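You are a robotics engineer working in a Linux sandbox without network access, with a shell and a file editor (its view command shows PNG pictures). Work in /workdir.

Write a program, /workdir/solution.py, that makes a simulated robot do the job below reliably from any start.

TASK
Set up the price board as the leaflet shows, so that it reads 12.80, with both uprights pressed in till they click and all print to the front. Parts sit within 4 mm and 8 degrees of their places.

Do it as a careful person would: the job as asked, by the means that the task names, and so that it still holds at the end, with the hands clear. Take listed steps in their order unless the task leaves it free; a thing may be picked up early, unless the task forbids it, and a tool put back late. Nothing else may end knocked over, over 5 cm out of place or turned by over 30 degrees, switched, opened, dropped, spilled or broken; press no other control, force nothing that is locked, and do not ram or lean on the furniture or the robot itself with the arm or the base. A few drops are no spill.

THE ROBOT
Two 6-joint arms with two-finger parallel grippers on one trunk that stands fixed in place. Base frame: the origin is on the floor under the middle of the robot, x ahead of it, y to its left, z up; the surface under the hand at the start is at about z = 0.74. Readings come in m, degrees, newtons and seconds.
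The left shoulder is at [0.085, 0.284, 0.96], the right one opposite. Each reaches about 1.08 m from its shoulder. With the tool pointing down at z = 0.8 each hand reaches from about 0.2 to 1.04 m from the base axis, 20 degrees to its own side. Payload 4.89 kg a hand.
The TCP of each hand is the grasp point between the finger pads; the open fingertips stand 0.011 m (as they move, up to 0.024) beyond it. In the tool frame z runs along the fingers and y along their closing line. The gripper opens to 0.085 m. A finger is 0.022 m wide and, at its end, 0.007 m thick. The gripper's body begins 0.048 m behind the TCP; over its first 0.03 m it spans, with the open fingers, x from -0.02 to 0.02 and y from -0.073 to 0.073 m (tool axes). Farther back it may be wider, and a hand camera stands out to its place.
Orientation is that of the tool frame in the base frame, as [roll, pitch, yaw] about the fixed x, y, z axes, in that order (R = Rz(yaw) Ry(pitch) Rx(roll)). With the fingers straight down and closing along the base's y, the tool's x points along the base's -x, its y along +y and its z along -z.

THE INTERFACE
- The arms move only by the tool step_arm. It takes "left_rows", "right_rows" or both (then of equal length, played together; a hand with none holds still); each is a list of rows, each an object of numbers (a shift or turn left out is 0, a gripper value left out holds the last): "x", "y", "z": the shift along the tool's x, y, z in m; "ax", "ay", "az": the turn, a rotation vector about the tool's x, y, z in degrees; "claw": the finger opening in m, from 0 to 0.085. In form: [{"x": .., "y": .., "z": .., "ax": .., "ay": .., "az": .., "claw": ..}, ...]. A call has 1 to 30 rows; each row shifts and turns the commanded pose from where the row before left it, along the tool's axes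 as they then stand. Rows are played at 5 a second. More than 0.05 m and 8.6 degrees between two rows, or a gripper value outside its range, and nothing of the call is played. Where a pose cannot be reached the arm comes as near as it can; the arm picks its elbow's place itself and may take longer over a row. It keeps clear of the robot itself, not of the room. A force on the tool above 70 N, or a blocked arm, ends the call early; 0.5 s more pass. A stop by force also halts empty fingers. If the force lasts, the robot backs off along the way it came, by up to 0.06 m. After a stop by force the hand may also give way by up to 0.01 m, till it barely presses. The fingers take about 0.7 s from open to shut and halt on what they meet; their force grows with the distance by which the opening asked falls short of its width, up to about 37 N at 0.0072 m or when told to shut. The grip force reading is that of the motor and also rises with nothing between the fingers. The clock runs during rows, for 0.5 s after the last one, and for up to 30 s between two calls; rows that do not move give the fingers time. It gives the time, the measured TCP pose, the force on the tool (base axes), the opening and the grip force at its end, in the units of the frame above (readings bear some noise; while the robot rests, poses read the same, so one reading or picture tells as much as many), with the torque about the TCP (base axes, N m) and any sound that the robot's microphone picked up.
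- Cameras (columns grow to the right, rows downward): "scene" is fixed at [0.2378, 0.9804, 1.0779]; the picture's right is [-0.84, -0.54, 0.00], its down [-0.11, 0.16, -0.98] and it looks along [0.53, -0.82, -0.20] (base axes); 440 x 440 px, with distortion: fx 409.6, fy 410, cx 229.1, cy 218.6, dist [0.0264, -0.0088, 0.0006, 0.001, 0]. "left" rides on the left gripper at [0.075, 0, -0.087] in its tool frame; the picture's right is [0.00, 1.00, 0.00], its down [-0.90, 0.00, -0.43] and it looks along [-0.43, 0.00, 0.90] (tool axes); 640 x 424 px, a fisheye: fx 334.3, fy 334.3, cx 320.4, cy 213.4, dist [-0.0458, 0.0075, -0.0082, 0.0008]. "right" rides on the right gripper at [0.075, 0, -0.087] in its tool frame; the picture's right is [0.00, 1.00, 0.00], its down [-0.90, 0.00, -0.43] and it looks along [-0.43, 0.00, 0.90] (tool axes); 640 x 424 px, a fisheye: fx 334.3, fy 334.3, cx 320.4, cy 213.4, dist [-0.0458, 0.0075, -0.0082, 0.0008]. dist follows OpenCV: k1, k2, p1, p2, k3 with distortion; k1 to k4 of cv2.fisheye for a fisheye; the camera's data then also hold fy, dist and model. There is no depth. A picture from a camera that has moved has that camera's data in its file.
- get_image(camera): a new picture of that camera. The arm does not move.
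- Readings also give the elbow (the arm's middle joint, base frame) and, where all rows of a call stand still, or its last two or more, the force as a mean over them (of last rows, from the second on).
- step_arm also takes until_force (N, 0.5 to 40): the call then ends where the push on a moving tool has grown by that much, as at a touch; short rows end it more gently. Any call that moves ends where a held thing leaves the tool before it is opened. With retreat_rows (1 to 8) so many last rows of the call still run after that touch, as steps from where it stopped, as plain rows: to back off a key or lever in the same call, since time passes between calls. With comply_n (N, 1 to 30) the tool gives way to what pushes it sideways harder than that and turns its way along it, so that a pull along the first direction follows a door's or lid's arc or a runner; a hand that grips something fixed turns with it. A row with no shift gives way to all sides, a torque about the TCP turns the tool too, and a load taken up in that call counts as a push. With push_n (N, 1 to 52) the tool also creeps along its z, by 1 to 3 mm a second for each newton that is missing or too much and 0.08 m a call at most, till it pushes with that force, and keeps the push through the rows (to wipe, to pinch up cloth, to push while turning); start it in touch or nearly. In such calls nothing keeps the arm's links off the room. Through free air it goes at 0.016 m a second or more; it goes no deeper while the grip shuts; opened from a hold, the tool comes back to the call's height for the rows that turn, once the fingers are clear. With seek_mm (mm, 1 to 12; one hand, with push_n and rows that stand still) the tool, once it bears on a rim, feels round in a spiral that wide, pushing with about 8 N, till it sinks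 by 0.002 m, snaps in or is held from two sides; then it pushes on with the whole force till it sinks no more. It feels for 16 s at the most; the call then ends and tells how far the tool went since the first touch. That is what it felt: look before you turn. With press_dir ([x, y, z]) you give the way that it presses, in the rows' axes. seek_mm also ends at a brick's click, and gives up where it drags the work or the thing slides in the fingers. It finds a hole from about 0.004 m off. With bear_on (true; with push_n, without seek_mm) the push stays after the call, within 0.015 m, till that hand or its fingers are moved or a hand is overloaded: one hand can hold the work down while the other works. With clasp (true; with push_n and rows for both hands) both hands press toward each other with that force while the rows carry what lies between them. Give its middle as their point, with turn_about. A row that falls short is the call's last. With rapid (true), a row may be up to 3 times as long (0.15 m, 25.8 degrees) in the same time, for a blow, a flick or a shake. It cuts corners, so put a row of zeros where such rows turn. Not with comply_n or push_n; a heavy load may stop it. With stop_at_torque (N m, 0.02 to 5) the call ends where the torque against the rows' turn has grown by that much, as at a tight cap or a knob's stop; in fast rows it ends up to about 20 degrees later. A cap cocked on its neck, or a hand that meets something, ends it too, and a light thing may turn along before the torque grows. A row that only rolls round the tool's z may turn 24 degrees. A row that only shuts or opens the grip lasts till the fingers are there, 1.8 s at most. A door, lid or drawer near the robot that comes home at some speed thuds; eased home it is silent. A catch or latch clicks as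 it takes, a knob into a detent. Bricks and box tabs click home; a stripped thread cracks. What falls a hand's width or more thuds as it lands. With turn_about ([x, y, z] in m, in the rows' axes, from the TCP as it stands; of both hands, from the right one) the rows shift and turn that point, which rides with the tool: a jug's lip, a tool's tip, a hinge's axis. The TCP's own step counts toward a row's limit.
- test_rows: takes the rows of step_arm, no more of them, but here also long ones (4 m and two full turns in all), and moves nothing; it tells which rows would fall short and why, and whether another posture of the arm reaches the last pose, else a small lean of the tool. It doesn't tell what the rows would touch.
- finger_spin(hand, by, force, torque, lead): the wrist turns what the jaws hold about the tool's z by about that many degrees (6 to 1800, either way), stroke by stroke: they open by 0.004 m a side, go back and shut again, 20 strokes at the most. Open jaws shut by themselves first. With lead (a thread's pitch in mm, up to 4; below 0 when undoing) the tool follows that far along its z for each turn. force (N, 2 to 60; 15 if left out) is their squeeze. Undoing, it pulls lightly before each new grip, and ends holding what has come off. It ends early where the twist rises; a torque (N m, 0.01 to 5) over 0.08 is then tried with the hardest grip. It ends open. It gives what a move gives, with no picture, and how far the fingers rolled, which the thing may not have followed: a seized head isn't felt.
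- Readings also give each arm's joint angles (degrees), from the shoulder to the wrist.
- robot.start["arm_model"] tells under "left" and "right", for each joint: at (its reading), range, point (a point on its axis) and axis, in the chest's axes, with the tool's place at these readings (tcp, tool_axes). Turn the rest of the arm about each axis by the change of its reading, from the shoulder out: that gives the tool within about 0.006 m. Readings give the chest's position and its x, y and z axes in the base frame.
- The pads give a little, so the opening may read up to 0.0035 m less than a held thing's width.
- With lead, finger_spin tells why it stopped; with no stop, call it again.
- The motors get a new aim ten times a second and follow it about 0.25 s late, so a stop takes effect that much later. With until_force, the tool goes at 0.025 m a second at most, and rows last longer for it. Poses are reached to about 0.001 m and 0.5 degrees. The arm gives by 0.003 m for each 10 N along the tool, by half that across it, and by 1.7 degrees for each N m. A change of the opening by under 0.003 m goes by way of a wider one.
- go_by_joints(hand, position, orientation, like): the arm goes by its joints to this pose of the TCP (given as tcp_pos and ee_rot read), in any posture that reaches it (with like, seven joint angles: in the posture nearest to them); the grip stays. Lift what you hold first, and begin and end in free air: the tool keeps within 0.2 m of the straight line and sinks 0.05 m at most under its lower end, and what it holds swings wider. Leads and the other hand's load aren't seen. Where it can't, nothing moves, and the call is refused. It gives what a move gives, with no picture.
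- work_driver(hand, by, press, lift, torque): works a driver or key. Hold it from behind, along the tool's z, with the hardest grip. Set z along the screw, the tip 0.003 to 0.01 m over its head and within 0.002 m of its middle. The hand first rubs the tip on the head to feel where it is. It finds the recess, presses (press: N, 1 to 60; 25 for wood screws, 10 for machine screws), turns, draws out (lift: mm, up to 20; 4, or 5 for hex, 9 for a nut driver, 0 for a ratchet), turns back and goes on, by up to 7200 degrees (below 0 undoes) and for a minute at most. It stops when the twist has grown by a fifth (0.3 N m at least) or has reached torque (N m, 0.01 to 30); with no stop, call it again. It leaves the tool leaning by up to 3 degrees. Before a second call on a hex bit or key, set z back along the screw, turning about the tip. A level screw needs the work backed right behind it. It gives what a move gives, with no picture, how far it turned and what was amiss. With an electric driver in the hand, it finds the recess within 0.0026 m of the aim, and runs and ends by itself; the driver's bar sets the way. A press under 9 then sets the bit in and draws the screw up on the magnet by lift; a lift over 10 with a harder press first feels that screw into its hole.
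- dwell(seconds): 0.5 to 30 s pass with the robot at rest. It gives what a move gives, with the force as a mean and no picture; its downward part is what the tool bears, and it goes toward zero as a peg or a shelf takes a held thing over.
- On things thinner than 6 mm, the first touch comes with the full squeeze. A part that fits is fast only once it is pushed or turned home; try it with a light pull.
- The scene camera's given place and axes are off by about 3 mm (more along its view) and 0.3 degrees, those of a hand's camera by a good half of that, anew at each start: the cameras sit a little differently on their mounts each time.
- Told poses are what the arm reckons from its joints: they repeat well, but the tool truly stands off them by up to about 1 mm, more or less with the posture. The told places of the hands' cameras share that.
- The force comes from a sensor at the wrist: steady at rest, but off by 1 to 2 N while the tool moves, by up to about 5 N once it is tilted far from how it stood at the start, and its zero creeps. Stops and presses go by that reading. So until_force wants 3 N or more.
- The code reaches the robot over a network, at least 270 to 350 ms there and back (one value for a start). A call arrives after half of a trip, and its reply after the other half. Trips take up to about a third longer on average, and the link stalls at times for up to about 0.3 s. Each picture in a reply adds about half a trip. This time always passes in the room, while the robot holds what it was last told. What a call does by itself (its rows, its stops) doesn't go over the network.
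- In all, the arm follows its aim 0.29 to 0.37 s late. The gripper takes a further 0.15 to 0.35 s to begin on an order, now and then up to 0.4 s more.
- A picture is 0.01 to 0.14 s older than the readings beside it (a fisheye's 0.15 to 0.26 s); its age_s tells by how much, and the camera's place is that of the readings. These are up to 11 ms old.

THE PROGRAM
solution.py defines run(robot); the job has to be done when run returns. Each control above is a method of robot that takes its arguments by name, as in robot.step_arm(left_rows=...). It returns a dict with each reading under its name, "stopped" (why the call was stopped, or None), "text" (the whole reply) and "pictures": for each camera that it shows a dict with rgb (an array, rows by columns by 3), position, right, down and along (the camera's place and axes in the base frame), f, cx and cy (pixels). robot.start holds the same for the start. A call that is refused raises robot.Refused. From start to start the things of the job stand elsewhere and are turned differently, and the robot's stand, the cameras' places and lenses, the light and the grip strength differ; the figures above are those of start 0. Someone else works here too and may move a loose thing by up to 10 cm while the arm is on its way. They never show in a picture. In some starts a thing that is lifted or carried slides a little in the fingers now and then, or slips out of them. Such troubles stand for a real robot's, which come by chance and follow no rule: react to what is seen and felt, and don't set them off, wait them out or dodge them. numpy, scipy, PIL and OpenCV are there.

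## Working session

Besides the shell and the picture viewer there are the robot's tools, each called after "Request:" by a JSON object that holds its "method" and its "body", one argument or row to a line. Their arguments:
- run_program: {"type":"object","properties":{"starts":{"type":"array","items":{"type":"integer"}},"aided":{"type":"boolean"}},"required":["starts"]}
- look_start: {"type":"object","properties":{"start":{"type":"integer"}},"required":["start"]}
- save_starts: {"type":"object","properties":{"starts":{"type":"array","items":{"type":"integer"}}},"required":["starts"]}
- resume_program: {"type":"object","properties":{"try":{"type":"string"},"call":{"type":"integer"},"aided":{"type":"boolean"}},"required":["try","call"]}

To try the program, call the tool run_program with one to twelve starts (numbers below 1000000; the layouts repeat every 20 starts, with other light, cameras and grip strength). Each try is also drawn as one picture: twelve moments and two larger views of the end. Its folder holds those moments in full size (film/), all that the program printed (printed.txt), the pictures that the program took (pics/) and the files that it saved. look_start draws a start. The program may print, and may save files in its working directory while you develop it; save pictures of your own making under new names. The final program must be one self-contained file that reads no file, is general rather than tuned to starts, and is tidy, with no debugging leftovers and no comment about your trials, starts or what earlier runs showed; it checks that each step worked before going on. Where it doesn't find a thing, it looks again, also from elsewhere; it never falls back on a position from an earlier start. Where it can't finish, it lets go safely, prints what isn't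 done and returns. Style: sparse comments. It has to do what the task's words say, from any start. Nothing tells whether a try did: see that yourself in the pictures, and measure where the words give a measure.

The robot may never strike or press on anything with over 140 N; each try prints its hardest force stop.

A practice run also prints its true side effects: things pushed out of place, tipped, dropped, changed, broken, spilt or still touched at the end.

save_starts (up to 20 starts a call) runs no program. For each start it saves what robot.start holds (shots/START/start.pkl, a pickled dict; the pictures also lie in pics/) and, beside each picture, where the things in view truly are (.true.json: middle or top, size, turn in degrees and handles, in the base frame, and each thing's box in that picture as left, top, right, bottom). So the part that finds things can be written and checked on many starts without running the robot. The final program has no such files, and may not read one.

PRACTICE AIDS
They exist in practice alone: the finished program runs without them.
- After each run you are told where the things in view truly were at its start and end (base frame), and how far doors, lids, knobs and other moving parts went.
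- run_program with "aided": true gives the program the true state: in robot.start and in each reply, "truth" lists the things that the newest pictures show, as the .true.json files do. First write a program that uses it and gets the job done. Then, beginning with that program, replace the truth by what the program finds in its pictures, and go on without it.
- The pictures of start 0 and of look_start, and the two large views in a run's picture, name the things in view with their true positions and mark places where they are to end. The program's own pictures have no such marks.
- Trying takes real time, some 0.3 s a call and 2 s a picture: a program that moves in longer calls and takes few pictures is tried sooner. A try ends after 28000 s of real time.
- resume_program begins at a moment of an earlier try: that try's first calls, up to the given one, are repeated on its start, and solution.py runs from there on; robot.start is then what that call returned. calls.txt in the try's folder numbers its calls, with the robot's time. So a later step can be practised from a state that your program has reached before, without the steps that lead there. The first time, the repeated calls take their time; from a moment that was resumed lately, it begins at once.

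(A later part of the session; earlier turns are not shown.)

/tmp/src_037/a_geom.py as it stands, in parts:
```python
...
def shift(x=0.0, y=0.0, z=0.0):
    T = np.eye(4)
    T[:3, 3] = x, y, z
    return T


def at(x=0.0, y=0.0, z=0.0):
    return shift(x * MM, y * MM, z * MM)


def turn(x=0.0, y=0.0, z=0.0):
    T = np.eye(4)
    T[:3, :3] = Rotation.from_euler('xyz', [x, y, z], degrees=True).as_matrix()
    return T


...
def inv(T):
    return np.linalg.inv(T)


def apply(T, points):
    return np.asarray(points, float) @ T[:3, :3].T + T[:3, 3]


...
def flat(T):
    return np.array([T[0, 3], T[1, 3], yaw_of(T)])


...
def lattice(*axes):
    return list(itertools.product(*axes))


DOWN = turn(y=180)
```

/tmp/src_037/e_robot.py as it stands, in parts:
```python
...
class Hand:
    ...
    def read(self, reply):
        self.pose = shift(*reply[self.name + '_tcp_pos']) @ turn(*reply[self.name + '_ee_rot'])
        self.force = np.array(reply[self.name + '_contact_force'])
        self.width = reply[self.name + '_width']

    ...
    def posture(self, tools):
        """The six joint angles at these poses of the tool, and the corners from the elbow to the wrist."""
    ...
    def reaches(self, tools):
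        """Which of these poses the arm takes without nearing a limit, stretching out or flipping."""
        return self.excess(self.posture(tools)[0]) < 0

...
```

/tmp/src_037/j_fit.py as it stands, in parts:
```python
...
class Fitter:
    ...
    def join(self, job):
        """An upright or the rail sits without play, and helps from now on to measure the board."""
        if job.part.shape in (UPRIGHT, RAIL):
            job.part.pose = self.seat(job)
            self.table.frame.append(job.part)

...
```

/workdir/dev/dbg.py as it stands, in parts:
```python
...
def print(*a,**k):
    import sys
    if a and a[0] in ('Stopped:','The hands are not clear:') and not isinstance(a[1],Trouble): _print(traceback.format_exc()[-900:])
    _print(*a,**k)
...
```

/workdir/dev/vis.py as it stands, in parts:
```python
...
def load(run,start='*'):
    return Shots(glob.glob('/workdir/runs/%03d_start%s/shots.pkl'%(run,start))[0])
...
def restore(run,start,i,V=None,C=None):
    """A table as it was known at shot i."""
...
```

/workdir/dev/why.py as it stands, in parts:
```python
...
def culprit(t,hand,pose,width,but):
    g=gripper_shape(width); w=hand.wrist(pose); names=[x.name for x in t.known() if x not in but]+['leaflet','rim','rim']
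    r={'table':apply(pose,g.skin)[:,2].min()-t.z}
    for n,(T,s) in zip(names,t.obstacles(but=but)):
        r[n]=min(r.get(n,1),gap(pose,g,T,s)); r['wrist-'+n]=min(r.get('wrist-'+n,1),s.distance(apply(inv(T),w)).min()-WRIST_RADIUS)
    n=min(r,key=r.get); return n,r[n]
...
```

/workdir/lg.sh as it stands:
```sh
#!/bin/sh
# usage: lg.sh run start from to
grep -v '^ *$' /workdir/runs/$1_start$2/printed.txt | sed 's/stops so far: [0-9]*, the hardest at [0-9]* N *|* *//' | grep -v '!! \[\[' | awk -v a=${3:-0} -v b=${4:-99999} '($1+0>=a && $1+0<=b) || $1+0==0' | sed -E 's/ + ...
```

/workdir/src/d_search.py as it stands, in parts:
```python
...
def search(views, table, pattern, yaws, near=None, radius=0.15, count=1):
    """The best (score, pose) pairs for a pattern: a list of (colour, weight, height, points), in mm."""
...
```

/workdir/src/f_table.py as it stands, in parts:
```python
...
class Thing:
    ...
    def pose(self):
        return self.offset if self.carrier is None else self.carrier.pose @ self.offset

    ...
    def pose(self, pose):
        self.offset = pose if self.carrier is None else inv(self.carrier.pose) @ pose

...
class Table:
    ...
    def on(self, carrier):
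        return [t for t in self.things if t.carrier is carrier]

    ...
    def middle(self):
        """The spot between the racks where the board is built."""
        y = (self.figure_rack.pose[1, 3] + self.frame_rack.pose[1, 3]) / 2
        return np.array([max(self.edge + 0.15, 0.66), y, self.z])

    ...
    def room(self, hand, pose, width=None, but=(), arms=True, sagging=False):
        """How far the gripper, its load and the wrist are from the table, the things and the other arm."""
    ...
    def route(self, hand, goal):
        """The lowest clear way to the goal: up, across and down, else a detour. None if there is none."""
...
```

```bash
cd /workdir && export OMP_NUM_THREADS=1 OPENBLAS_NUM_THREADS=1 && ./lg.sh 037 208 1230 9999 230 | head -24; cat dev/why.py; python3 - <<'E'
exec(open('dev/why.py').read())
V=load(37,208); rig,t,V=restore(37,208,len(V)-1,V)
for h in rig.hands: print(h.name,h.pose[:3,3],h.pose[:3,2],h.posture(h.pose)[0],t.room(h,h.pose),h.reaches(h.pose))
print(t.middle(),t.edge)
E
```

```text
1237 sight #267 ba 0.85/261 ti 0.76/42 L0.75 at [-3.6 -1.0 67.0 -0.3 1.3 0.8]
1242 sight #269 ba 0.84/241 ti 0.70/26 L0.72 at [-0.7 0.1 29.3 -0.0 -0.1 -0.1]
1247 bring 7 True [-0.9 1.0 21.7 0.2 0.0 0.1]
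1247 sight #271 ba 0.78/216 ti 0.56/24 L0.74 at [-0.9 0.8 21.7 0.3 0.0 0.1]
1257 sight #273 ba 0.81/232 ti 0.78/42 L0.75 at [-2.7 0.2 66.5 -0.2 1.0 0.9]
1262 sight #275 ba 0.81/213 ti 0.81/34 L0.75 at [-1.1 0.9 29.4 0.1 0.6 -0.1]
1268 bring 7 True [-0.3 0.8 20.8 0.2 -0.1 -0.1]
1268 sight #277 ba 0.79/194 ti 0.83/29 L0.77 at [-0.3 1.2 20.6 -0.1 0.1 -0.1]
1272 recognise 4 [[], [], [], []]
1283 meet 172 119 [(array([612.5, 47.9, 1041.9]), array([0.9, -0. , -0.5])), (array([712.7, 39.2, 1008.6]), array([-0.1, 0.4, -0.9]))] 0s
1283 held #279 ti 0.77/41 L0.77 [-0.6 -1.1 1.7 -0.1 -0.8 0.0]
1283 recognise 0 [[0.77], [], [0.45], []]
1283 TROUBLE the tile 8 is not fitted: it did not go in
1283 FAILED tile 8
Stopped: the tile 8 is not fitted: it did not go in
1283 TROUBLE no clear way for the right hand
1283 TROUBLE no clear way for the right hand
1283 TROUBLE no clear way for the right hand
1283 TROUBLE no clear way for the right hand
1283 TROUBLE no clear way for the right hand
1283 TROUBLE no clear way for the right hand
1283 TROUBLE no clear way for the right hand
1283 TROUBLE no clear way for the right hand
1283 TROUBLE no clear way for the right hand
exec(open('/workdir/dev/vis.py').read())
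import collections,time
def case(run,st,name,k=0):
    V=load(run,st); C=pickle.load(open('/workdir/runs/%03d_start%d/cases.pkl'%(run,st),'rb'))
    c=[c for c in C['cases'] if name in c['name'] and 'pose' in c][k]; no=c['tries'][0][0][0]
    rig,t,_=restore(run,st,no,V,C); p=t.things[c['index']]; p.pass_to(None); p.pose=c['pose']; p.lost=False; p.fallen=True; p.sightings=[]
    for h in rig.hands: h.pose=h.aim=t.parking(h); h.joints=None
    return rig,t,Fitter(t),p,V,no
def culprit(t,hand,pose,width,but):
    g=gripper_shape(width); w=hand.wrist(pose); names=[x.name for x in t.known() if x not in but]+['leaflet','rim','rim']
    r={'table':apply(pose,g.skin)[:,2].min()-t.z}
    for n,(T,s) in zip(names,t.obstacles(but=but)):
        r[n]=min(r.get(n,1),gap(pose,g,T,s)); r['wrist-'+n]=min(r.get('wrist-'+n,1),s.distance(apply(inv(T),w)).min()-WRIST_RADIUS)
    n=min(r,key=r.get); return n,r[n]
def explain(rig,t,f,p):
    L=f.handler.likely_grips(p,p.pose); cnt=collections.Counter()
    for h,g in L:
        tool=p.pose@g.pose@at(z=-1.5*g.feels); w=min(g.width+0.007,OPEN)
        way=h.follow([tool,tool@at(z=-STANDOFF),tool,at(z=45)@tool],0.03)
        if not way: cnt[h.name,'follow']+=1; continue
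        n,r=min((culprit(t,h,T,w,[p]) for T in [tool]+way),key=lambda x:x[1]); cnt[h.name,n if r<0.0015 else 'ok']+=1
    print(p.name,apply(p.pose,p.shape.middle)/MM,len(L),dict(cnt))
    moves=f.handler.slides(p); print(' slides',[(m[:2]/MM).round().tolist() for m in moves])
    for m in moves[:3]:
        cnt=collections.Counter()
        for h,tool in itertools.islice(f.handler.pushes(p,m),0,2400,6):
            cnt['reach' if not h.reaches(tool) else (lambda n,r:n if r<0.0015 else 'ok')(*culprit(t,h,tool,0,[p]))]+=1
        print('  ',(m[:2]/MM).round(),dict(cnt))
left [0.61 0.05 1.04] [ 0.85 -0.03 -0.52] [ 30.94  20.05 114.17 189.34 114.15  -9.34] 0.029159791792436378 True
right [0.71 0.04 1.01] [-0.08  0.36 -0.93] [ 18.95  39.41  59.24 100.98  68.54 -38.39] 0.02915979179243654 True
[0.75 0.08 0.74] 0.6006163397900883
```

```bash
cd /workdir && export OMP_NUM_THREADS=1 OPENBLAS_NUM_THREADS=1 && python3 - <<'E'
exec(open('dev/why.py').read())
V=load(37,208); rig,t,V=restore(37,208,len(V)-1,V)
h=rig.right; part=t.on(h)[0]
for x,yaw in lattice((0.18,0.12,0.24,-0.12),(0,90,-90,180)):
    pose=shift(*t.middle()+(x,0,0))@turn(z=yaw)@DOWN@part.offset
    pose=shift(z=t.z-apply(pose,part.shape.skin)[:,2].min())@pose
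    goal=at(z=50)@pose@inv(part.offset)
    print(x,yaw,goal[:3,3],h.reaches(goal),round(t.room(h,goal),3),culprit(t,h,goal,0.004,[part]),bool(t.route(h,goal)))
print(flat(t.base.pose))
E
```

```text
0.18 0 [0.93 0.08 0.86] False 0.05 ('base', np.float64(0.06)) False
0.18 90 [0.93 0.08 0.86] False 0.05 ('base', np.float64(0.06)) False
0.18 -90 [0.93 0.08 0.86] False 0.05 ('base', np.float64(0.06)) False
0.18 180 [0.93 0.08 0.86] False 0.05 ('base', np.float64(0.06)) False
0.12 0 [0.87 0.08 0.86] False 0.05 ('base', np.float64(0.06)) False
0.12 90 [0.87 0.08 0.86] False 0.05 ('base', np.float64(0.06)) False
0.12 -90 [0.87 0.08 0.86] False 0.05 ('base', np.float64(0.06)) False
0.12 180 [0.87 0.08 0.86] False 0.05 ('base', np.float64(0.06)) False
0.24 0 [0.99 0.08 0.86] False 0.05 ('base', np.float64(0.06)) False
0.24 90 [0.99 0.08 0.86] False 0.05 ('base', np.float64(0.06)) False
0.24 -90 [0.99 0.08 0.86] False 0.05 ('base', np.float64(0.06)) False
0.24 180 [0.99 0.08 0.86] False 0.05 ('base', np.float64(0.06)) False
-0.12 0 [0.63 0.08 0.86] True -0.063 ('base', np.float64(0.06)) False
-0.12 90 [0.63 0.08 0.86] True -0.063 ('base', np.float64(0.06)) False
-0.12 -90 [0.63 0.08 0.86] True -0.063 ('base', np.float64(0.06)) False
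-0.12 180 [0.63 0.08 0.86] True -0.063 ('base', np.float64(0.06)) False
[  0.75   0.1  -88.72]
```

```bash
cd /workdir && ./lg.sh 037 215 0 9999 200 | awk '/PART offer/{p=1} p' | head -70
```

```text
1126 PART offer panel call 454
1154 CONFIRM frame rack True 1 #172 0.61/92 moved 1
1162 close True right w 4.1/4.0 c y d [0.0 0.0 -1.0] [0.0 0.0 33.2] world [0.0 0.0 -1.0] off [0.2 0.0 0.0]
1167 !! heard: thud [[666.0, -33.0, 1038.0, 85.3], [752.0, -400.0, 985.0, 8.1]]
1167 DROP at [751.7 -399.5 984.7]
1169 TROUBLE a part slipped out of the right hand
1211 pin #177 of 0.98/120 region 2.02 2.16 [722.2 -403.6 750.9]
1211 found [722.2 -403.6 750.9] up [0.0, 0.99, -0.11] 25s
1211 recognise 0 [[], [0.24, 0.04, 0.0], [], [0.74, 0.63, 0.71]]
1211 CLEAR RAIL (-7,)
1261 close True right w 24.1/24.0 c y d [0.0 0.0 -1.0] [0.0 0.0 35.0] world [-0.0 -0.0 -1.0] off [-0.1 0.6 0.6]
1277 LOCATE top rail moved 2
1277 rail at [-0.1 -6.9 6.1]
1294 NUDGE
1294 TROUBLE the offer panel lies where it cannot be gripped
1336 pin #194 of 0.99/172 region 0.00 0.00 [721.1 -404. 751.2]
1336 found [721.1 -404. 751.2] up [-0.0, -1.0, 0.06] 22s
1336 recognise 0 [[0.59, 0.67, 0.78], [], [0.05, 0.02, 0.11], []]
1365 !! stopped in row 1 (right hand): the held thing left the tool [[499.0, 352.0, 1100.0, 85.3], [712.0, -359.0, 776.0, 0.0]]
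1369 stop stopped in row 1 (right hand): the held thing left the tool; [0.1 0.3 -3.7 0.4 -0.1 -0.0] ['[-1.1 0.0 0.6]', '[-0.8 0.2 2.0]']
1369 close False right w 62.1/40.0 feels c z d [0.0 1.0 0.0] [-45.0 -21.1 20.0] world [0.1 0.0 -1.0] off 
1387 CONFIRM frame rack True 4 #198 0.90/155 moved 10
1387 CONFIRM top rail True 4 #198 0.89/76 moved 10
1411 pin #202 of 1.00/173 region 0.03 0.02 [728.5 -402.5 751.3]
1411 found [728.5 -402.5 751.3] up [-0.0, -1.0, 0.06] 19s
1411 recognise 0 [[0.59, 0.66, 0.78], [], [0.03, 0.01, 0.1], []]
1437 !! stopped in row 1 (right hand): the held thing left the tool [[499.0, 352.0, 1100.0, 85.3], [726.0, -402.0, 776.0, 0.0]]
1442 stop stopped in row 1 (right hand): the held thing left the tool; [0.5 -1.1 -3.6 -0.1 -0.1 0.4] ['[-0.6 0.2 1.1]', '[-0.1 0.2 0.6]']
1442 close False right w 62.9/40.0 feels c z d [0.0 1.0 0.0] [-0.0 -21.1 20.0] world [0.1 0.0 -1.0] off 
1460 CONFIRM frame rack True 4 #206 0.88/148 moved 9
1460 CONFIRM top rail True 4 #206 0.96/81 moved 8
1481 pin #210 of 1.00/173 region 0.70 0.63 [740.5 -400.7 751.4]
1481 found [740.5 -400.7 751.4] up [-0.0, -1.0, 0.06] 18s
1481 recognise 0 [[0.62, 0.67, 0.79], [], [0.05, 0.02, 0.1], []]
1512 close True right w 39.7/40.0 feels c z d [0.0 1.0 0.0] [-0.0 -21.1 20.0] world [0.1 0.0 -1.0] off [1.0 0.2 0.4]
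1525 meet 16 1 [(array([724.3, 18.9, 1010.6]), array([-0.2, 0. , -1. ])), (array([682.9, -17.4, 925.7]), array([1. , -0.1, -0.2]))] 0s
1525 held #214 of 1.00/102 L0.57 [-1.0 4.0 1.3 2.2 -0.1 -0.3]
1534 !! stopped in row 1 (right hand): the held thing left the tool [[718.0, 21.0, 944.0, 4.1], [682.0, -18.0, 928.0, 0.0]]
1534 TROUBLE a part slipped out of the right hand
1543 !! heard: thud, thud [[853.0, 229.0, 1100.0, 85.3], [683.0, -17.0, 977.0, 0.0]]
1577 pin #220 of 0.69/162 region 2.78 2.77 [652.4 103.4 749.5]
1600 pin #223 of 1.00/68 region 2.17 0.10 [809.9 -359.5 744.5]
1600 found [809.9 -359.5 744.5] up [-0.0, 0.96, 0.26] 28s
1600 recognise 4 [[], [], [], []]
1600 CLEAR RAIL (-108,)
1647 close True right w 24.1/24.0 c y d [0.0 0.0 -1.0] [0.0 0.0 28.0] world [0.0 -0.0 -1.0] off [0.2 0.1 -0.7]
1664 LOCATE top rail moved 0
1664 rail at [1.0 -109.1 6.1]
1680 NUDGE
1680 TROUBLE the offer panel lies where it cannot be gripped
1722 pin #240 of 0.01/1 region 0.00 0.00 [1151.5 -622.3 780.8]
1746 pin #243 of 0.51/20 region -1.15 -0.64 [811.1 -50.4 873.6]
1746 TROUBLE the offer panel fell and was not found again
1799 pin #250 of 0.01/1 region 0.00 0.00 [1212.4 -602.9 750.1]
1819 pin #253 of 0.00/0 region 0.00 0.00 [1192.8 -563.2 844.6]
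1852 pin #255 of 0.40/40 region -0.99 -0.25 [811.6 -62.8 874.8]
1852 TROUBLE the offer panel fell and was not found again
1908 pin #262 of 0.17/14 region 0.00 0.00 [1211.1 540.5 782.2]
1931 pin #265 of 0.27/21 region 0.00 0.00 [1197.4 468.1 799.9]
1955 pin #268 of 0.53/21 region -1.15 -0.56 [811.6 -51.9 873.9]
1955 TROUBLE the offer panel fell and was not found again
1955 TROUBLE the offer panel is not fitted: the offer panel fell and was not found again
1955 FAILED offer panel
1955 PART top rail call 712
1996 close True right w 24.1/24.0 c y d [0.0 0.0 -1.0] [0.0 0.0 28.0] world [-0.0 0.0 -1.0] off [0.1 0.5 -0.0]
2001 !! stopped in row 8 (right hand): the held thing left the tool [[663.0, -31.0, 1035.0, 85.3], [710.0, -406.0, 1039.0, 0.0]]
2001 TROUBLE a part slipped out of the right hand
2043 pin #280 to 0.95/206 region 0.00 0.00 [709.5 -406.8 759.1]
2043 found [709.5 -406.8 759.1] up [0.0, -0.0, 1.0] 21s
2043 recognise 0 [[0.81, 0.82, 0.73], [0.23, 0.39], [0.06, 0.14, 0.07, 0.09, 0.0, 0.02], [0.43]]
```

```bash
cd /workdir && python3 - <<'E'
import glob,re
for d in sorted(glob.glob('runs/0[23]*_start*')):
    if int(d[5:8])<24: continue
    L=[re.sub(r' +',' ',l.strip()) for l in open(d+'/printed.txt') if l.strip()]
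    pins=[]
    for i,l in enumerate(L):
        m=re.search(r'pin #\d+ (\w+) ([\d.]+)/(\d+) region (\S+) (\S+) (.*)',l)
        if m: pins.append('%s %s/%s r%s'%(m[1],m[2],m[3],m[5]))
        if ' found [' in l:
            nxt=next((x for x in L[i+1:] if re.search('close |NUDGE|sight|CLEAR|PART',x)),'')
            k=re.search('close True|close False|NUDGE|NOSIGHT|sight|CLEAR|PART',nxt)
            print(d[5:8]+'/'+d.split('start')[1],'|'.join(pins),'=>',k and k[0]); pins=[]
        if 'not found again' in l: pins=[]
E
```

```text
024/24 na 0.96/162 r0.80 => close True
024/24 of 0.95/196 r0.00 => close True
024/24 to 0.95/246 r0.62 => close True
024/24 st 0.77/20 r0.04|st 0.00/0 r0.00|st 0.07/2 r0.00|st 0.00/0 r-0.02 => sight
024/28 na 0.97/154 r0.98 => close True
024/29 na 0.86/195 r0.39 => sight
024/29 of 0.98/128 r1.96 => close True
024/29 to 0.87/200 r1.16 => close True
024/29 st 0.62/20 r0.02|st 0.00/0 r-0.00|st 0.04/1 r0.00|st 0.00/0 r0.00|st 0.00/0 r0.00 => close True
024/29 st 0.66/42 r1.30|st 0.00/0 r0.14|st 0.22/10 r0.24|st 0.24/9 r0.01|st 0.00/0 r-0.00 => close True
024/31 na 0.83/131 r0.98 => close False
024/31 na 0.16/29 r-222.59|na 0.84/133 r1.01 => close False
024/31 na 0.86/132 r0.97 => close False
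024/31 na 0.88/135 r1.01 => close False
024/31 na 0.74/114 r1.01|na 0.49/108 r-0.13|na 0.24/42 r-0.02 => close False
024/31 na 0.80/123 r0.99 => close False
024/31 na 0.82/127 r0.99 => close False
024/31 na 0.84/130 r0.96 => close False
024/31 na 0.84/128 r0.98 => close False
024/31 na 0.65/95 r0.96|na 0.35/90 r-0.27|na 0.23/42 r0.01 => close True
024/31 na 0.85/170 r1.17 => close True
025/109 of 0.86/166 r1.77 => close True
025/122 na 0.64/108 r0.78|na 0.76/130 r0.74 => sight
025/166 of 0.81/153 r1.32 => close True
025/166 of 0.93/183 r1.28 => close True
025/166 of 0.96/99 r1.39 => NUDGE
025/166 of 0.92/104 r1.47 => None
026/108 up 0.94/216 r2.21 => close True
026/166 ti 0.65/40 r1.06|ti 0.33/22 r1.61|ti 0.21/9 r0.73|ti 0.32/20 r-1.27|ti 0.19/13 r-0.01 => close True
026/166 ti 0.88/77 r2.12 => close True
026/166 ti 0.86/93 r1.96 => close True
027/28 na 0.95/215 r0.49 => sight
027/28 of 1.00/106 r2.16 => NUDGE
027/28 of 1.00/106 r2.09 => NUDGE
027/28 of 1.00/110 r2.11 => NUDGE
027/28 of 1.00/107 r2.13 => NUDGE
027/28 of 1.00/105 r2.10 => NUDGE
027/28 of 1.00/105 r2.12 => NUDGE
027/28 of 1.00/108 r2.12 => NUDGE
027/28 of 1.00/118 r2.14 => NUDGE
027/28 of 1.00/107 r2.14 => NUDGE
027/28 of 1.00/104 r2.13 => NUDGE
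027/28 of 1.00/102 r2.09 => NUDGE
027/28 of 1.00/108 r2.10 => NUDGE
027/28 of 1.00/106 r2.10 => NUDGE
027/28 of 1.00/105 r2.10 => NUDGE
027/28 of 1.00/105 r2.12 => NUDGE
027/28 of 1.00/107 r2.08 => NUDGE
027/28 of 1.00/105 r2.16 => NUDGE
027/28 of 1.00/106 r2.11 => NUDGE
027/28 of 1.00/174 r2.09 => NUDGE
027/28 of 1.00/104 r2.11 => NUDGE
027/28 of 1.00/107 r2.08 => NUDGE
027/28 of 1.00/107 r2.08 => NUDGE
027/28 of 1.00/106 r2.13 => NUDGE
027/28 of 1.00/107 r2.07 => NUDGE
027/28 to 0.91/238 r1.07 => close True
027/29 na 0.85/195 r0.37 => sight
027/29 of 1.00/130 r2.22 => NUDGE
027/29 of 1.00/125 r2.22 => NUDGE
027/29 of 1.00/136 r2.22 => NUDGE
027/29 of 1.00/154 r2.21 => NUDGE
027/29 of 1.00/137 r2.22 => NUDGE
027/29 of 1.00/156 r2.22 => NUDGE
027/29 of 1.00/142 r2.22 => NUDGE
027/29 of 1.00/156 r2.21 => NUDGE
027/29 of 1.00/121 r2.23 => NUDGE
027/29 of 1.00/133 r2.22 => NUDGE
027/29 of 1.00/127 r2.22 => NUDGE
027/29 of 1.00/142 r2.22 => NUDGE
027/29 of 1.00/133 r2.22 => NUDGE
027/29 of 1.00/130 r2.22 => NUDGE
027/29 of 1.00/160 r2.22 => NUDGE
027/29 of 1.00/155 r2.21 => NUDGE
027/29 of 1.00/160 r2.21 => NUDGE
027/29 of 1.00/154 r2.21 => NUDGE
027/29 of 1.00/159 r2.21 => NUDGE
027/29 of 1.00/144 r2.22 => NUDGE
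027/29 of 1.00/153 r2.21 => NUDGE
027/29 of 1.00/148 r2.21 => NUDGE
027/29 of 1.00/144 r2.21 => NUDGE
027/29 of 1.00/148 r2.20 => NUDGE
027/29 to 0.95/244 r1.14 => close True
027/29 st 0.67/20 r0.03|st 0.00/0 r0.00|st 0.00/0 r-0.04 => sight
027/29 st 0.69/20 r0.03|st 0.00/0 r0.00|st 0.00/0 r-0.02 => close True
027/31 na 0.86/136 r1.13 => close True
027/31 of 0.93/194 r0.00 => close True
027/31 to 0.97/279 r2.97 => close True
027/31 st 0.66/21 r0.00|st 0.03/1 r0.00|st 0.00/0 r-0.01 => sight
027/31 st 0.64/23 r0.00|st 0.00/0 r0.00|st 0.00/0 r0.00 => close True
027/31 st 0.68/53 r0.75|st 0.00/0 r-0.17|st 0.00/0 r0.02|st 0.00/0 r0.03|st 0.00/0 r-0.01 => close False
027/31 st 0.71/55 r0.75|st 0.00/0 r-0.05|st 0.33/1 r-0.25|st 0.29/2 r-0.07|st 0.00/0 r-0.02 => close True
027/31 st 0.75/42 r1.00|st 0.00/0 r-0.01|st 0.00/0 r-0.02|st 0.00/0 r0.03|st 0.00/0 r0.00 => close False
027/31 st 0.68/50 r0.94|st 0.00/0 r-0.04|st 0.00/0 r-0.08|st 0.00/0 r0.02|st 0.00/0 r-0.04 => close True
027/31 st 0.62/25 r0.54|st 0.00/0 r-0.19|st 0.00/0 r-0.18|st 0.00/0 r-0.06 => close True
027/31 st 0.68/32 r0.75|st 0.00/0 r-0.00|st 0.00/0 r-0.12|st 0.59/19 r-0.20|st 0.00/0 r-0.00 => NUDGE
027/31 st 0.67/29 r0.75|st 0.00/0 r-0.01|st 0.00/0 r-0.04|st 0.00/0 r-0.09|st 0.00/0 r-0.05 => NUDGE
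027/45 na 0.94/166 r0.44 => sight
027/45 of 0.98/204 r0.00 => close True
027/45 to 0.95/227 r1.74 => close True
027/45 st 0.65/22 r0.02|st 0.08/3 r0.00|st 0.00/0 r-0.09 => sight
027/45 st 0.65/20 r0.02|st 0.00/0 r0.00|st 0.00/0 r0.00|st 0.00/0 r-0.02 => close True
027/45 st 0.77/60 r0.63 => close True
027/45 st 0.81/61 r0.68 => close False
027/45 st 0.78/58 r0.68 => close False
027/45 st 0.77/57 r0.68 => close False
027/45 st 0.77/57 r0.76 => close True
027/45 st 0.83/62 r0.65 => close False
027/45 st 0.79/55 r0.65 => close False
027/45 st 0.76/56 r0.64 => close True
027/45 st 0.76/56 r0.98 => NUDGE
027/45 st 0.73/54 r0.98|st 0.00/0 r-0.04|st 0.00/0 r-0.24|st 0.56/18 r-0.32|st 0.00/0 r-0.01 => NUDGE
027/45 st 0.76/57 r0.98 => NUDGE
027/45 st 0.80/59 r0.98 => NUDGE
027/52 na 0.96/151 r1.04 => sight
027/52 of 0.70/174 r1.34|of 0.70/174 r1.35|of 0.70/156 r1.34|of 0.57/41 r-0.68 => NUDGE
027/52 of 0.70/173 r1.36|of 0.70/156 r1.33|of 0.41/40 r-0.38 => NUDGE
027/52 of 0.68/168 r1.42|of 0.70/159 r1.41|of 0.27/39 r-0.08|of 0.57/42 r-0.76 => NUDGE
027/52 of 0.71/174 r1.79|of 0.70/158 r1.78|of 0.00/0 r0.00|of 0.39/37 r-0.45 => NUDGE
027/52 of 0.76/169 r1.82 => NUDGE
027/52 of 1.00/166 r2.07 => close True
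027/52 to 0.95/227 r1.53 => close True
027/52 st 0.17/2 r0.00|st 0.74/20 r0.00|st 0.00/0 r0.00 => sight
028/28 of 1.00/105 r2.20 => None
031/28 of 1.00/187 r2.25 => PART
032/17 ti 0.84/67 r2.65 => close True
032/17 to 0.04/7 r-788.07|to 0.99/220 r0.12 => NUDGE
032/17 to 0.91/242 r1.54 => close True
033/214 up 0.90/284 r1.05 => close True
033/217 to 0.96/256 r1.71 => close True
034/202 un 0.88/85 r2.60 => close True
034/202 ti 0.85/52 r1.29 => sight
034/202 up 0.87/247 r1.02 => close True
034/202 up 0.72/181 r2.47|up 0.73/164 r2.39|up 0.28/24 r0.00|up 0.19/32 r-0.69|up 0.20/23 r-2.19 => close False
034/202 up 0.69/178 r2.52|up 0.68/146 r2.70|up 0.26/40 r-8.70|up 0.21/28 r-0.07|up 0.20/30 r-1.24 => close False
034/202 up 0.90/240 r2.65 => close True
034/202 na 0.97/228 r1.79 => close True
034/202 of 0.88/107 r0.75 => close True
034/202 to 0.95/289 r0.81 => close True
034/202 st 0.68/47 r0.71|st 0.45/21 r0.53|st 0.41/15 r-0.17|st 0.00/0 r0.00 => NUDGE
034/202 st 0.75/48 r0.91|st 0.78/47 r0.91 => NUDGE
034/202 st 0.80/47 r0.92 => NUDGE
034/202 st 0.66/41 r0.93|st 0.53/17 r-0.27|st 0.00/0 r0.00 => NUDGE
034/202 st 0.73/52 r1.09|st 0.42/8 r-0.27|st 0.00/0 r0.00|st 0.03/1 r0.00|st 0.00/0 r-0.03 => close True
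034/203 un 0.89/83 r2.61 => close True
034/203 ti 0.96/51 r1.26 => sight
034/203 up 0.76/152 r1.41 => sight
034/203 up 0.78/232 r3.14 => close True
034/203 na 0.78/180 r1.03 => NUDGE
034/203 na 0.78/181 r1.08 => NUDGE
034/203 na 0.78/177 r0.92 => NUDGE
034/203 na 0.77/176 r1.08 => NUDGE
034/203 na 0.78/176 r0.92 => NUDGE
034/203 na 0.79/182 r1.08 => NUDGE
034/203 na 0.78/177 r0.90 => NUDGE
034/203 na 0.78/179 r1.07 => NUDGE
034/203 na 0.78/174 r0.88 => NUDGE
034/203 na 0.78/179 r1.06 => NUDGE
034/203 na 0.77/177 r0.88 => NUDGE
034/203 na 0.78/178 r1.04 => NUDGE
034/203 na 0.78/180 r0.88 => NUDGE
034/203 na 0.79/178 r1.05 => NUDGE
034/203 na 0.79/177 r0.95 => NUDGE
034/203 na 0.79/179 r1.07 => NUDGE
034/203 na 0.78/175 r0.93 => NUDGE
034/203 na 0.78/180 r1.07 => NUDGE
034/203 na 0.79/179 r0.92 => NUDGE
034/203 na 0.78/177 r1.06 => NUDGE
034/203 na 0.78/176 r0.91 => NUDGE
034/203 na 0.78/178 r1.07 => NUDGE
034/203 na 0.79/180 r1.09 => NUDGE
034/203 na 0.78/175 r0.94 => NUDGE
034/204 un 0.95/80 r1.56 => close True
034/204 ti 0.84/43 r1.25 => sight
034/204 up 0.90/151 r1.58 => sight
034/204 up 0.74/136 r1.20|up 0.31/46 r0.01|up 0.47/42 r0.00|up 0.24/47 r-0.94|up 0.28/61 r-1.25 => close True
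034/204 na 0.97/216 r0.00 => close True
034/204 of 0.94/189 r2.26 => close True
034/204 to 0.99/214 r0.00 => close True
034/204 st 0.69/20 r0.02|st 0.00/0 r0.00|st 0.12/3 r0.00|st 0.15/2 r-0.09|st 0.00/0 r0.00 => sight
034/205 un 0.86/95 r2.73 => close True
034/205 ti 0.97/66 r1.60 => sight
034/205 ti 0.71/47 r1.45|ti 0.97/64 r1.60 => close True
034/205 up 0.71/177 r0.99|up 0.44/20 r0.00|up 0.49/136 r0.73|up 0.16/23 r-1.07|up 0.41/61 r-1.65 => close True
034/205 up 0.67/168 r1.13|up 0.58/149 r1.13|up 0.65/165 r0.95|up 0.37/46 r-0.22|up 0.24/30 r-2.63 => NUDGE
034/205 up 0.58/151 r1.10|up 0.63/162 r1.08|up 0.56/147 r1.15|up 0.40/50 r-0.23|up 0.22/32 r-2.68 => NUDGE
034/205 up 0.70/184 r1.06|up 0.56/140 r1.07|up 0.20/9 r0.00|up 0.10/17 r-0.35|up 0.22/29 r-2.88 => NUDGE
034/205 up 0.59/152 r1.04|up 0.83/213 r1.00 => NUDGE
034/205 up 0.77/198 r1.06 => NUDGE
034/206 un 0.94/92 r1.43 => close True
034/206 ti 0.92/54 r1.34 => sight
034/206 up 0.78/154 r1.64 => sight
034/206 up 0.61/68 r0.33|up 0.55/171 r0.61|up 0.23/40 r-0.01|up 0.42/61 r-0.17|up 0.27/45 r-1.08 => NUDGE
034/214 un 0.94/77 r1.57 => close True
034/214 ti 0.95/54 r1.31 => sight
034/214 up 0.86/169 r2.07 => close True
034/214 up 0.75/231 r1.42|up 0.32/62 r-0.58|up 0.23/29 r-0.50|up 0.28/39 r-2.46 => close True
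034/214 na 0.76/193 r1.76 => close True
034/214 of 0.97/158 r1.53 => NUDGE
034/214 of 0.96/154 r1.51 => NUDGE
034/214 of 0.96/159 r1.46 => NUDGE
034/214 of 0.96/160 r1.55 => NUDGE
034/214 of 0.96/157 r1.44 => NUDGE
034/214 to 0.93/178 r0.29 => close True
034/214 to 0.69/141 r0.00|to 0.22/39 r0.52|to 0.28/16 r0.00|to 0.59/33 r0.00|to 0.24/39 r-1.28 => close True
035/203 na 0.79/181 r0.09 => close True
036/228 of 0.74/174 r2.32|of 0.76/178 r2.33 => close True
037/205 ti 0.97/84 r1.46 => close True
037/205 up 0.90/147 r0.00 => close True
037/205 up 0.83/200 r0.61 => close True
037/205 na 0.98/211 r2.00 => NUDGE
037/205 na 1.00/231 r2.00 => NUDGE
037/205 na 1.00/232 r2.01 => NUDGE
037/205 na 1.00/231 r2.00 => NUDGE
037/205 na 1.00/232 r1.99 => NUDGE
037/208 ti 0.84/76 r2.81 => close False
037/208 ti 0.84/75 r2.75 => close True
037/211 ti 0.87/86 r1.12 => close True
037/211 up 0.88/168 r0.00 => close True
037/211 up 0.85/247 r1.03 => close True
037/211 na 1.00/249 r2.02 => close True
037/211 of 0.96/211 r0.13 => close True
037/211 to 0.92/186 r0.22 => close True
037/211 st 0.78/61 r0.81 => close True
037/212 ti 0.83/82 r1.45 => close True
037/212 up 0.92/167 r0.00 => close True
037/212 up 0.91/224 r0.81 => close True
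037/212 na 0.81/210 r1.27 => close True
037/212 of 0.97/205 r0.00 => close True
037/212 to 0.89/267 r2.96 => close True
037/212 st 0.74/52 r0.63|st 0.23/5 r-0.34|st 0.00/0 r-0.05 => NUDGE
037/212 st 0.76/53 r0.63 => NUDGE
037/212 st 0.74/52 r0.63|st 0.00/0 r0.00|st 0.24/5 r-0.09|st 0.00/0 r0.00 => NUDGE
037/212 st 0.74/52 r0.63|st 0.43/3 r-0.31|st 0.15/4 r0.00|st 0.00/0 r-0.04 => NUDGE
037/212 st 0.73/51 r0.63|st 0.07/2 r0.00|st 0.17/2 r0.00|st 0.17/4 r-0.23|st 0.00/0 r0.00 => NUDGE
037/215 ti 0.90/96 r2.88 => close False
037/215 ti 0.92/98 r2.89 => close True
037/215 up 0.88/179 r0.00 => close True
037/215 up 0.95/247 r0.96 => close True
037/215 na 0.82/224 r1.53 => close True
037/215 of 0.98/120 r2.16 => CLEAR
037/215 of 0.99/172 r0.00 => close False
037/215 of 1.00/173 r0.02 => close False
037/215 of 1.00/173 r0.63 => close True
037/215 of 0.69/162 r2.77|of 1.00/68 r0.10 => CLEAR
037/215 to 0.95/206 r0.00 => close True
037/215 to 0.96/208 r0.00 => close True
037/215 st 0.63/45 r1.51|st 0.65/47 r1.51|st 0.00/0 r-0.16|st 0.31/23 r1.30|st 0.00/0 r-0.01 => close True
037/215 st 0.71/55 r1.53|st 0.67/53 r1.53|st 0.77/62 r1.53 => close False
037/215 st 0.72/56 r1.53|st 0.00/0 r-0.20|st 0.00/0 r-0.02|st 0.21/14 r0.85|st 0.00/0 r0.00 => close True
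037/219 un 0.88/83 r1.22 => close True
037/219 un 0.84/91 r1.90 => NUDGE
037/219 un 0.86/93 r1.85 => NUDGE
037/219 un 0.87/94 r1.86 => NUDGE
037/219 un 0.85/92 r1.81 => NUDGE
037/219 un 0.85/92 r1.88 => NUDGE
037/219 ti 0.79/89 r2.41 => close True
037/219 up 0.88/144 r0.00 => close True
037/219 up 0.74/237 r0.45|up 0.50/28 r0.00|up 0.55/59 r0.71|up 0.24/41 r-0.98|up 0.29/54 r-1.39 => close True
037/219 na 0.31/70 r-1.63|na 0.62/74 r-0.33 => NUDGE
037/219 na 0.21/16 r0.00|na 0.64/30 r-0.18|na 0.36/48 r-1.49 => NUDGE
037/219 na 0.24/44 r-0.03|na 1.00/6 r-0.00|na 0.49/53 r0.00|na 0.46/26 r-1.25|na 0.61/42 r-0.03 => NUDGE
037/227 ti 0.84/85 r2.56 => close True
037/227 up 0.77/142 r0.00 => close True
037/227 up 0.84/250 r1.29 => close True
037/227 na 0.99/229 r1.78 => close False
037/227 na 0.98/257 r1.89 => close True
037/227 of 0.98/160 r0.00 => close True
037/227 to 0.87/263 r2.68 => close True
037/227 st 0.60/44 r0.84|st 0.00/0 r-0.27|st 0.32/23 r0.56|st 0.00/0 r0.00 => close True
```

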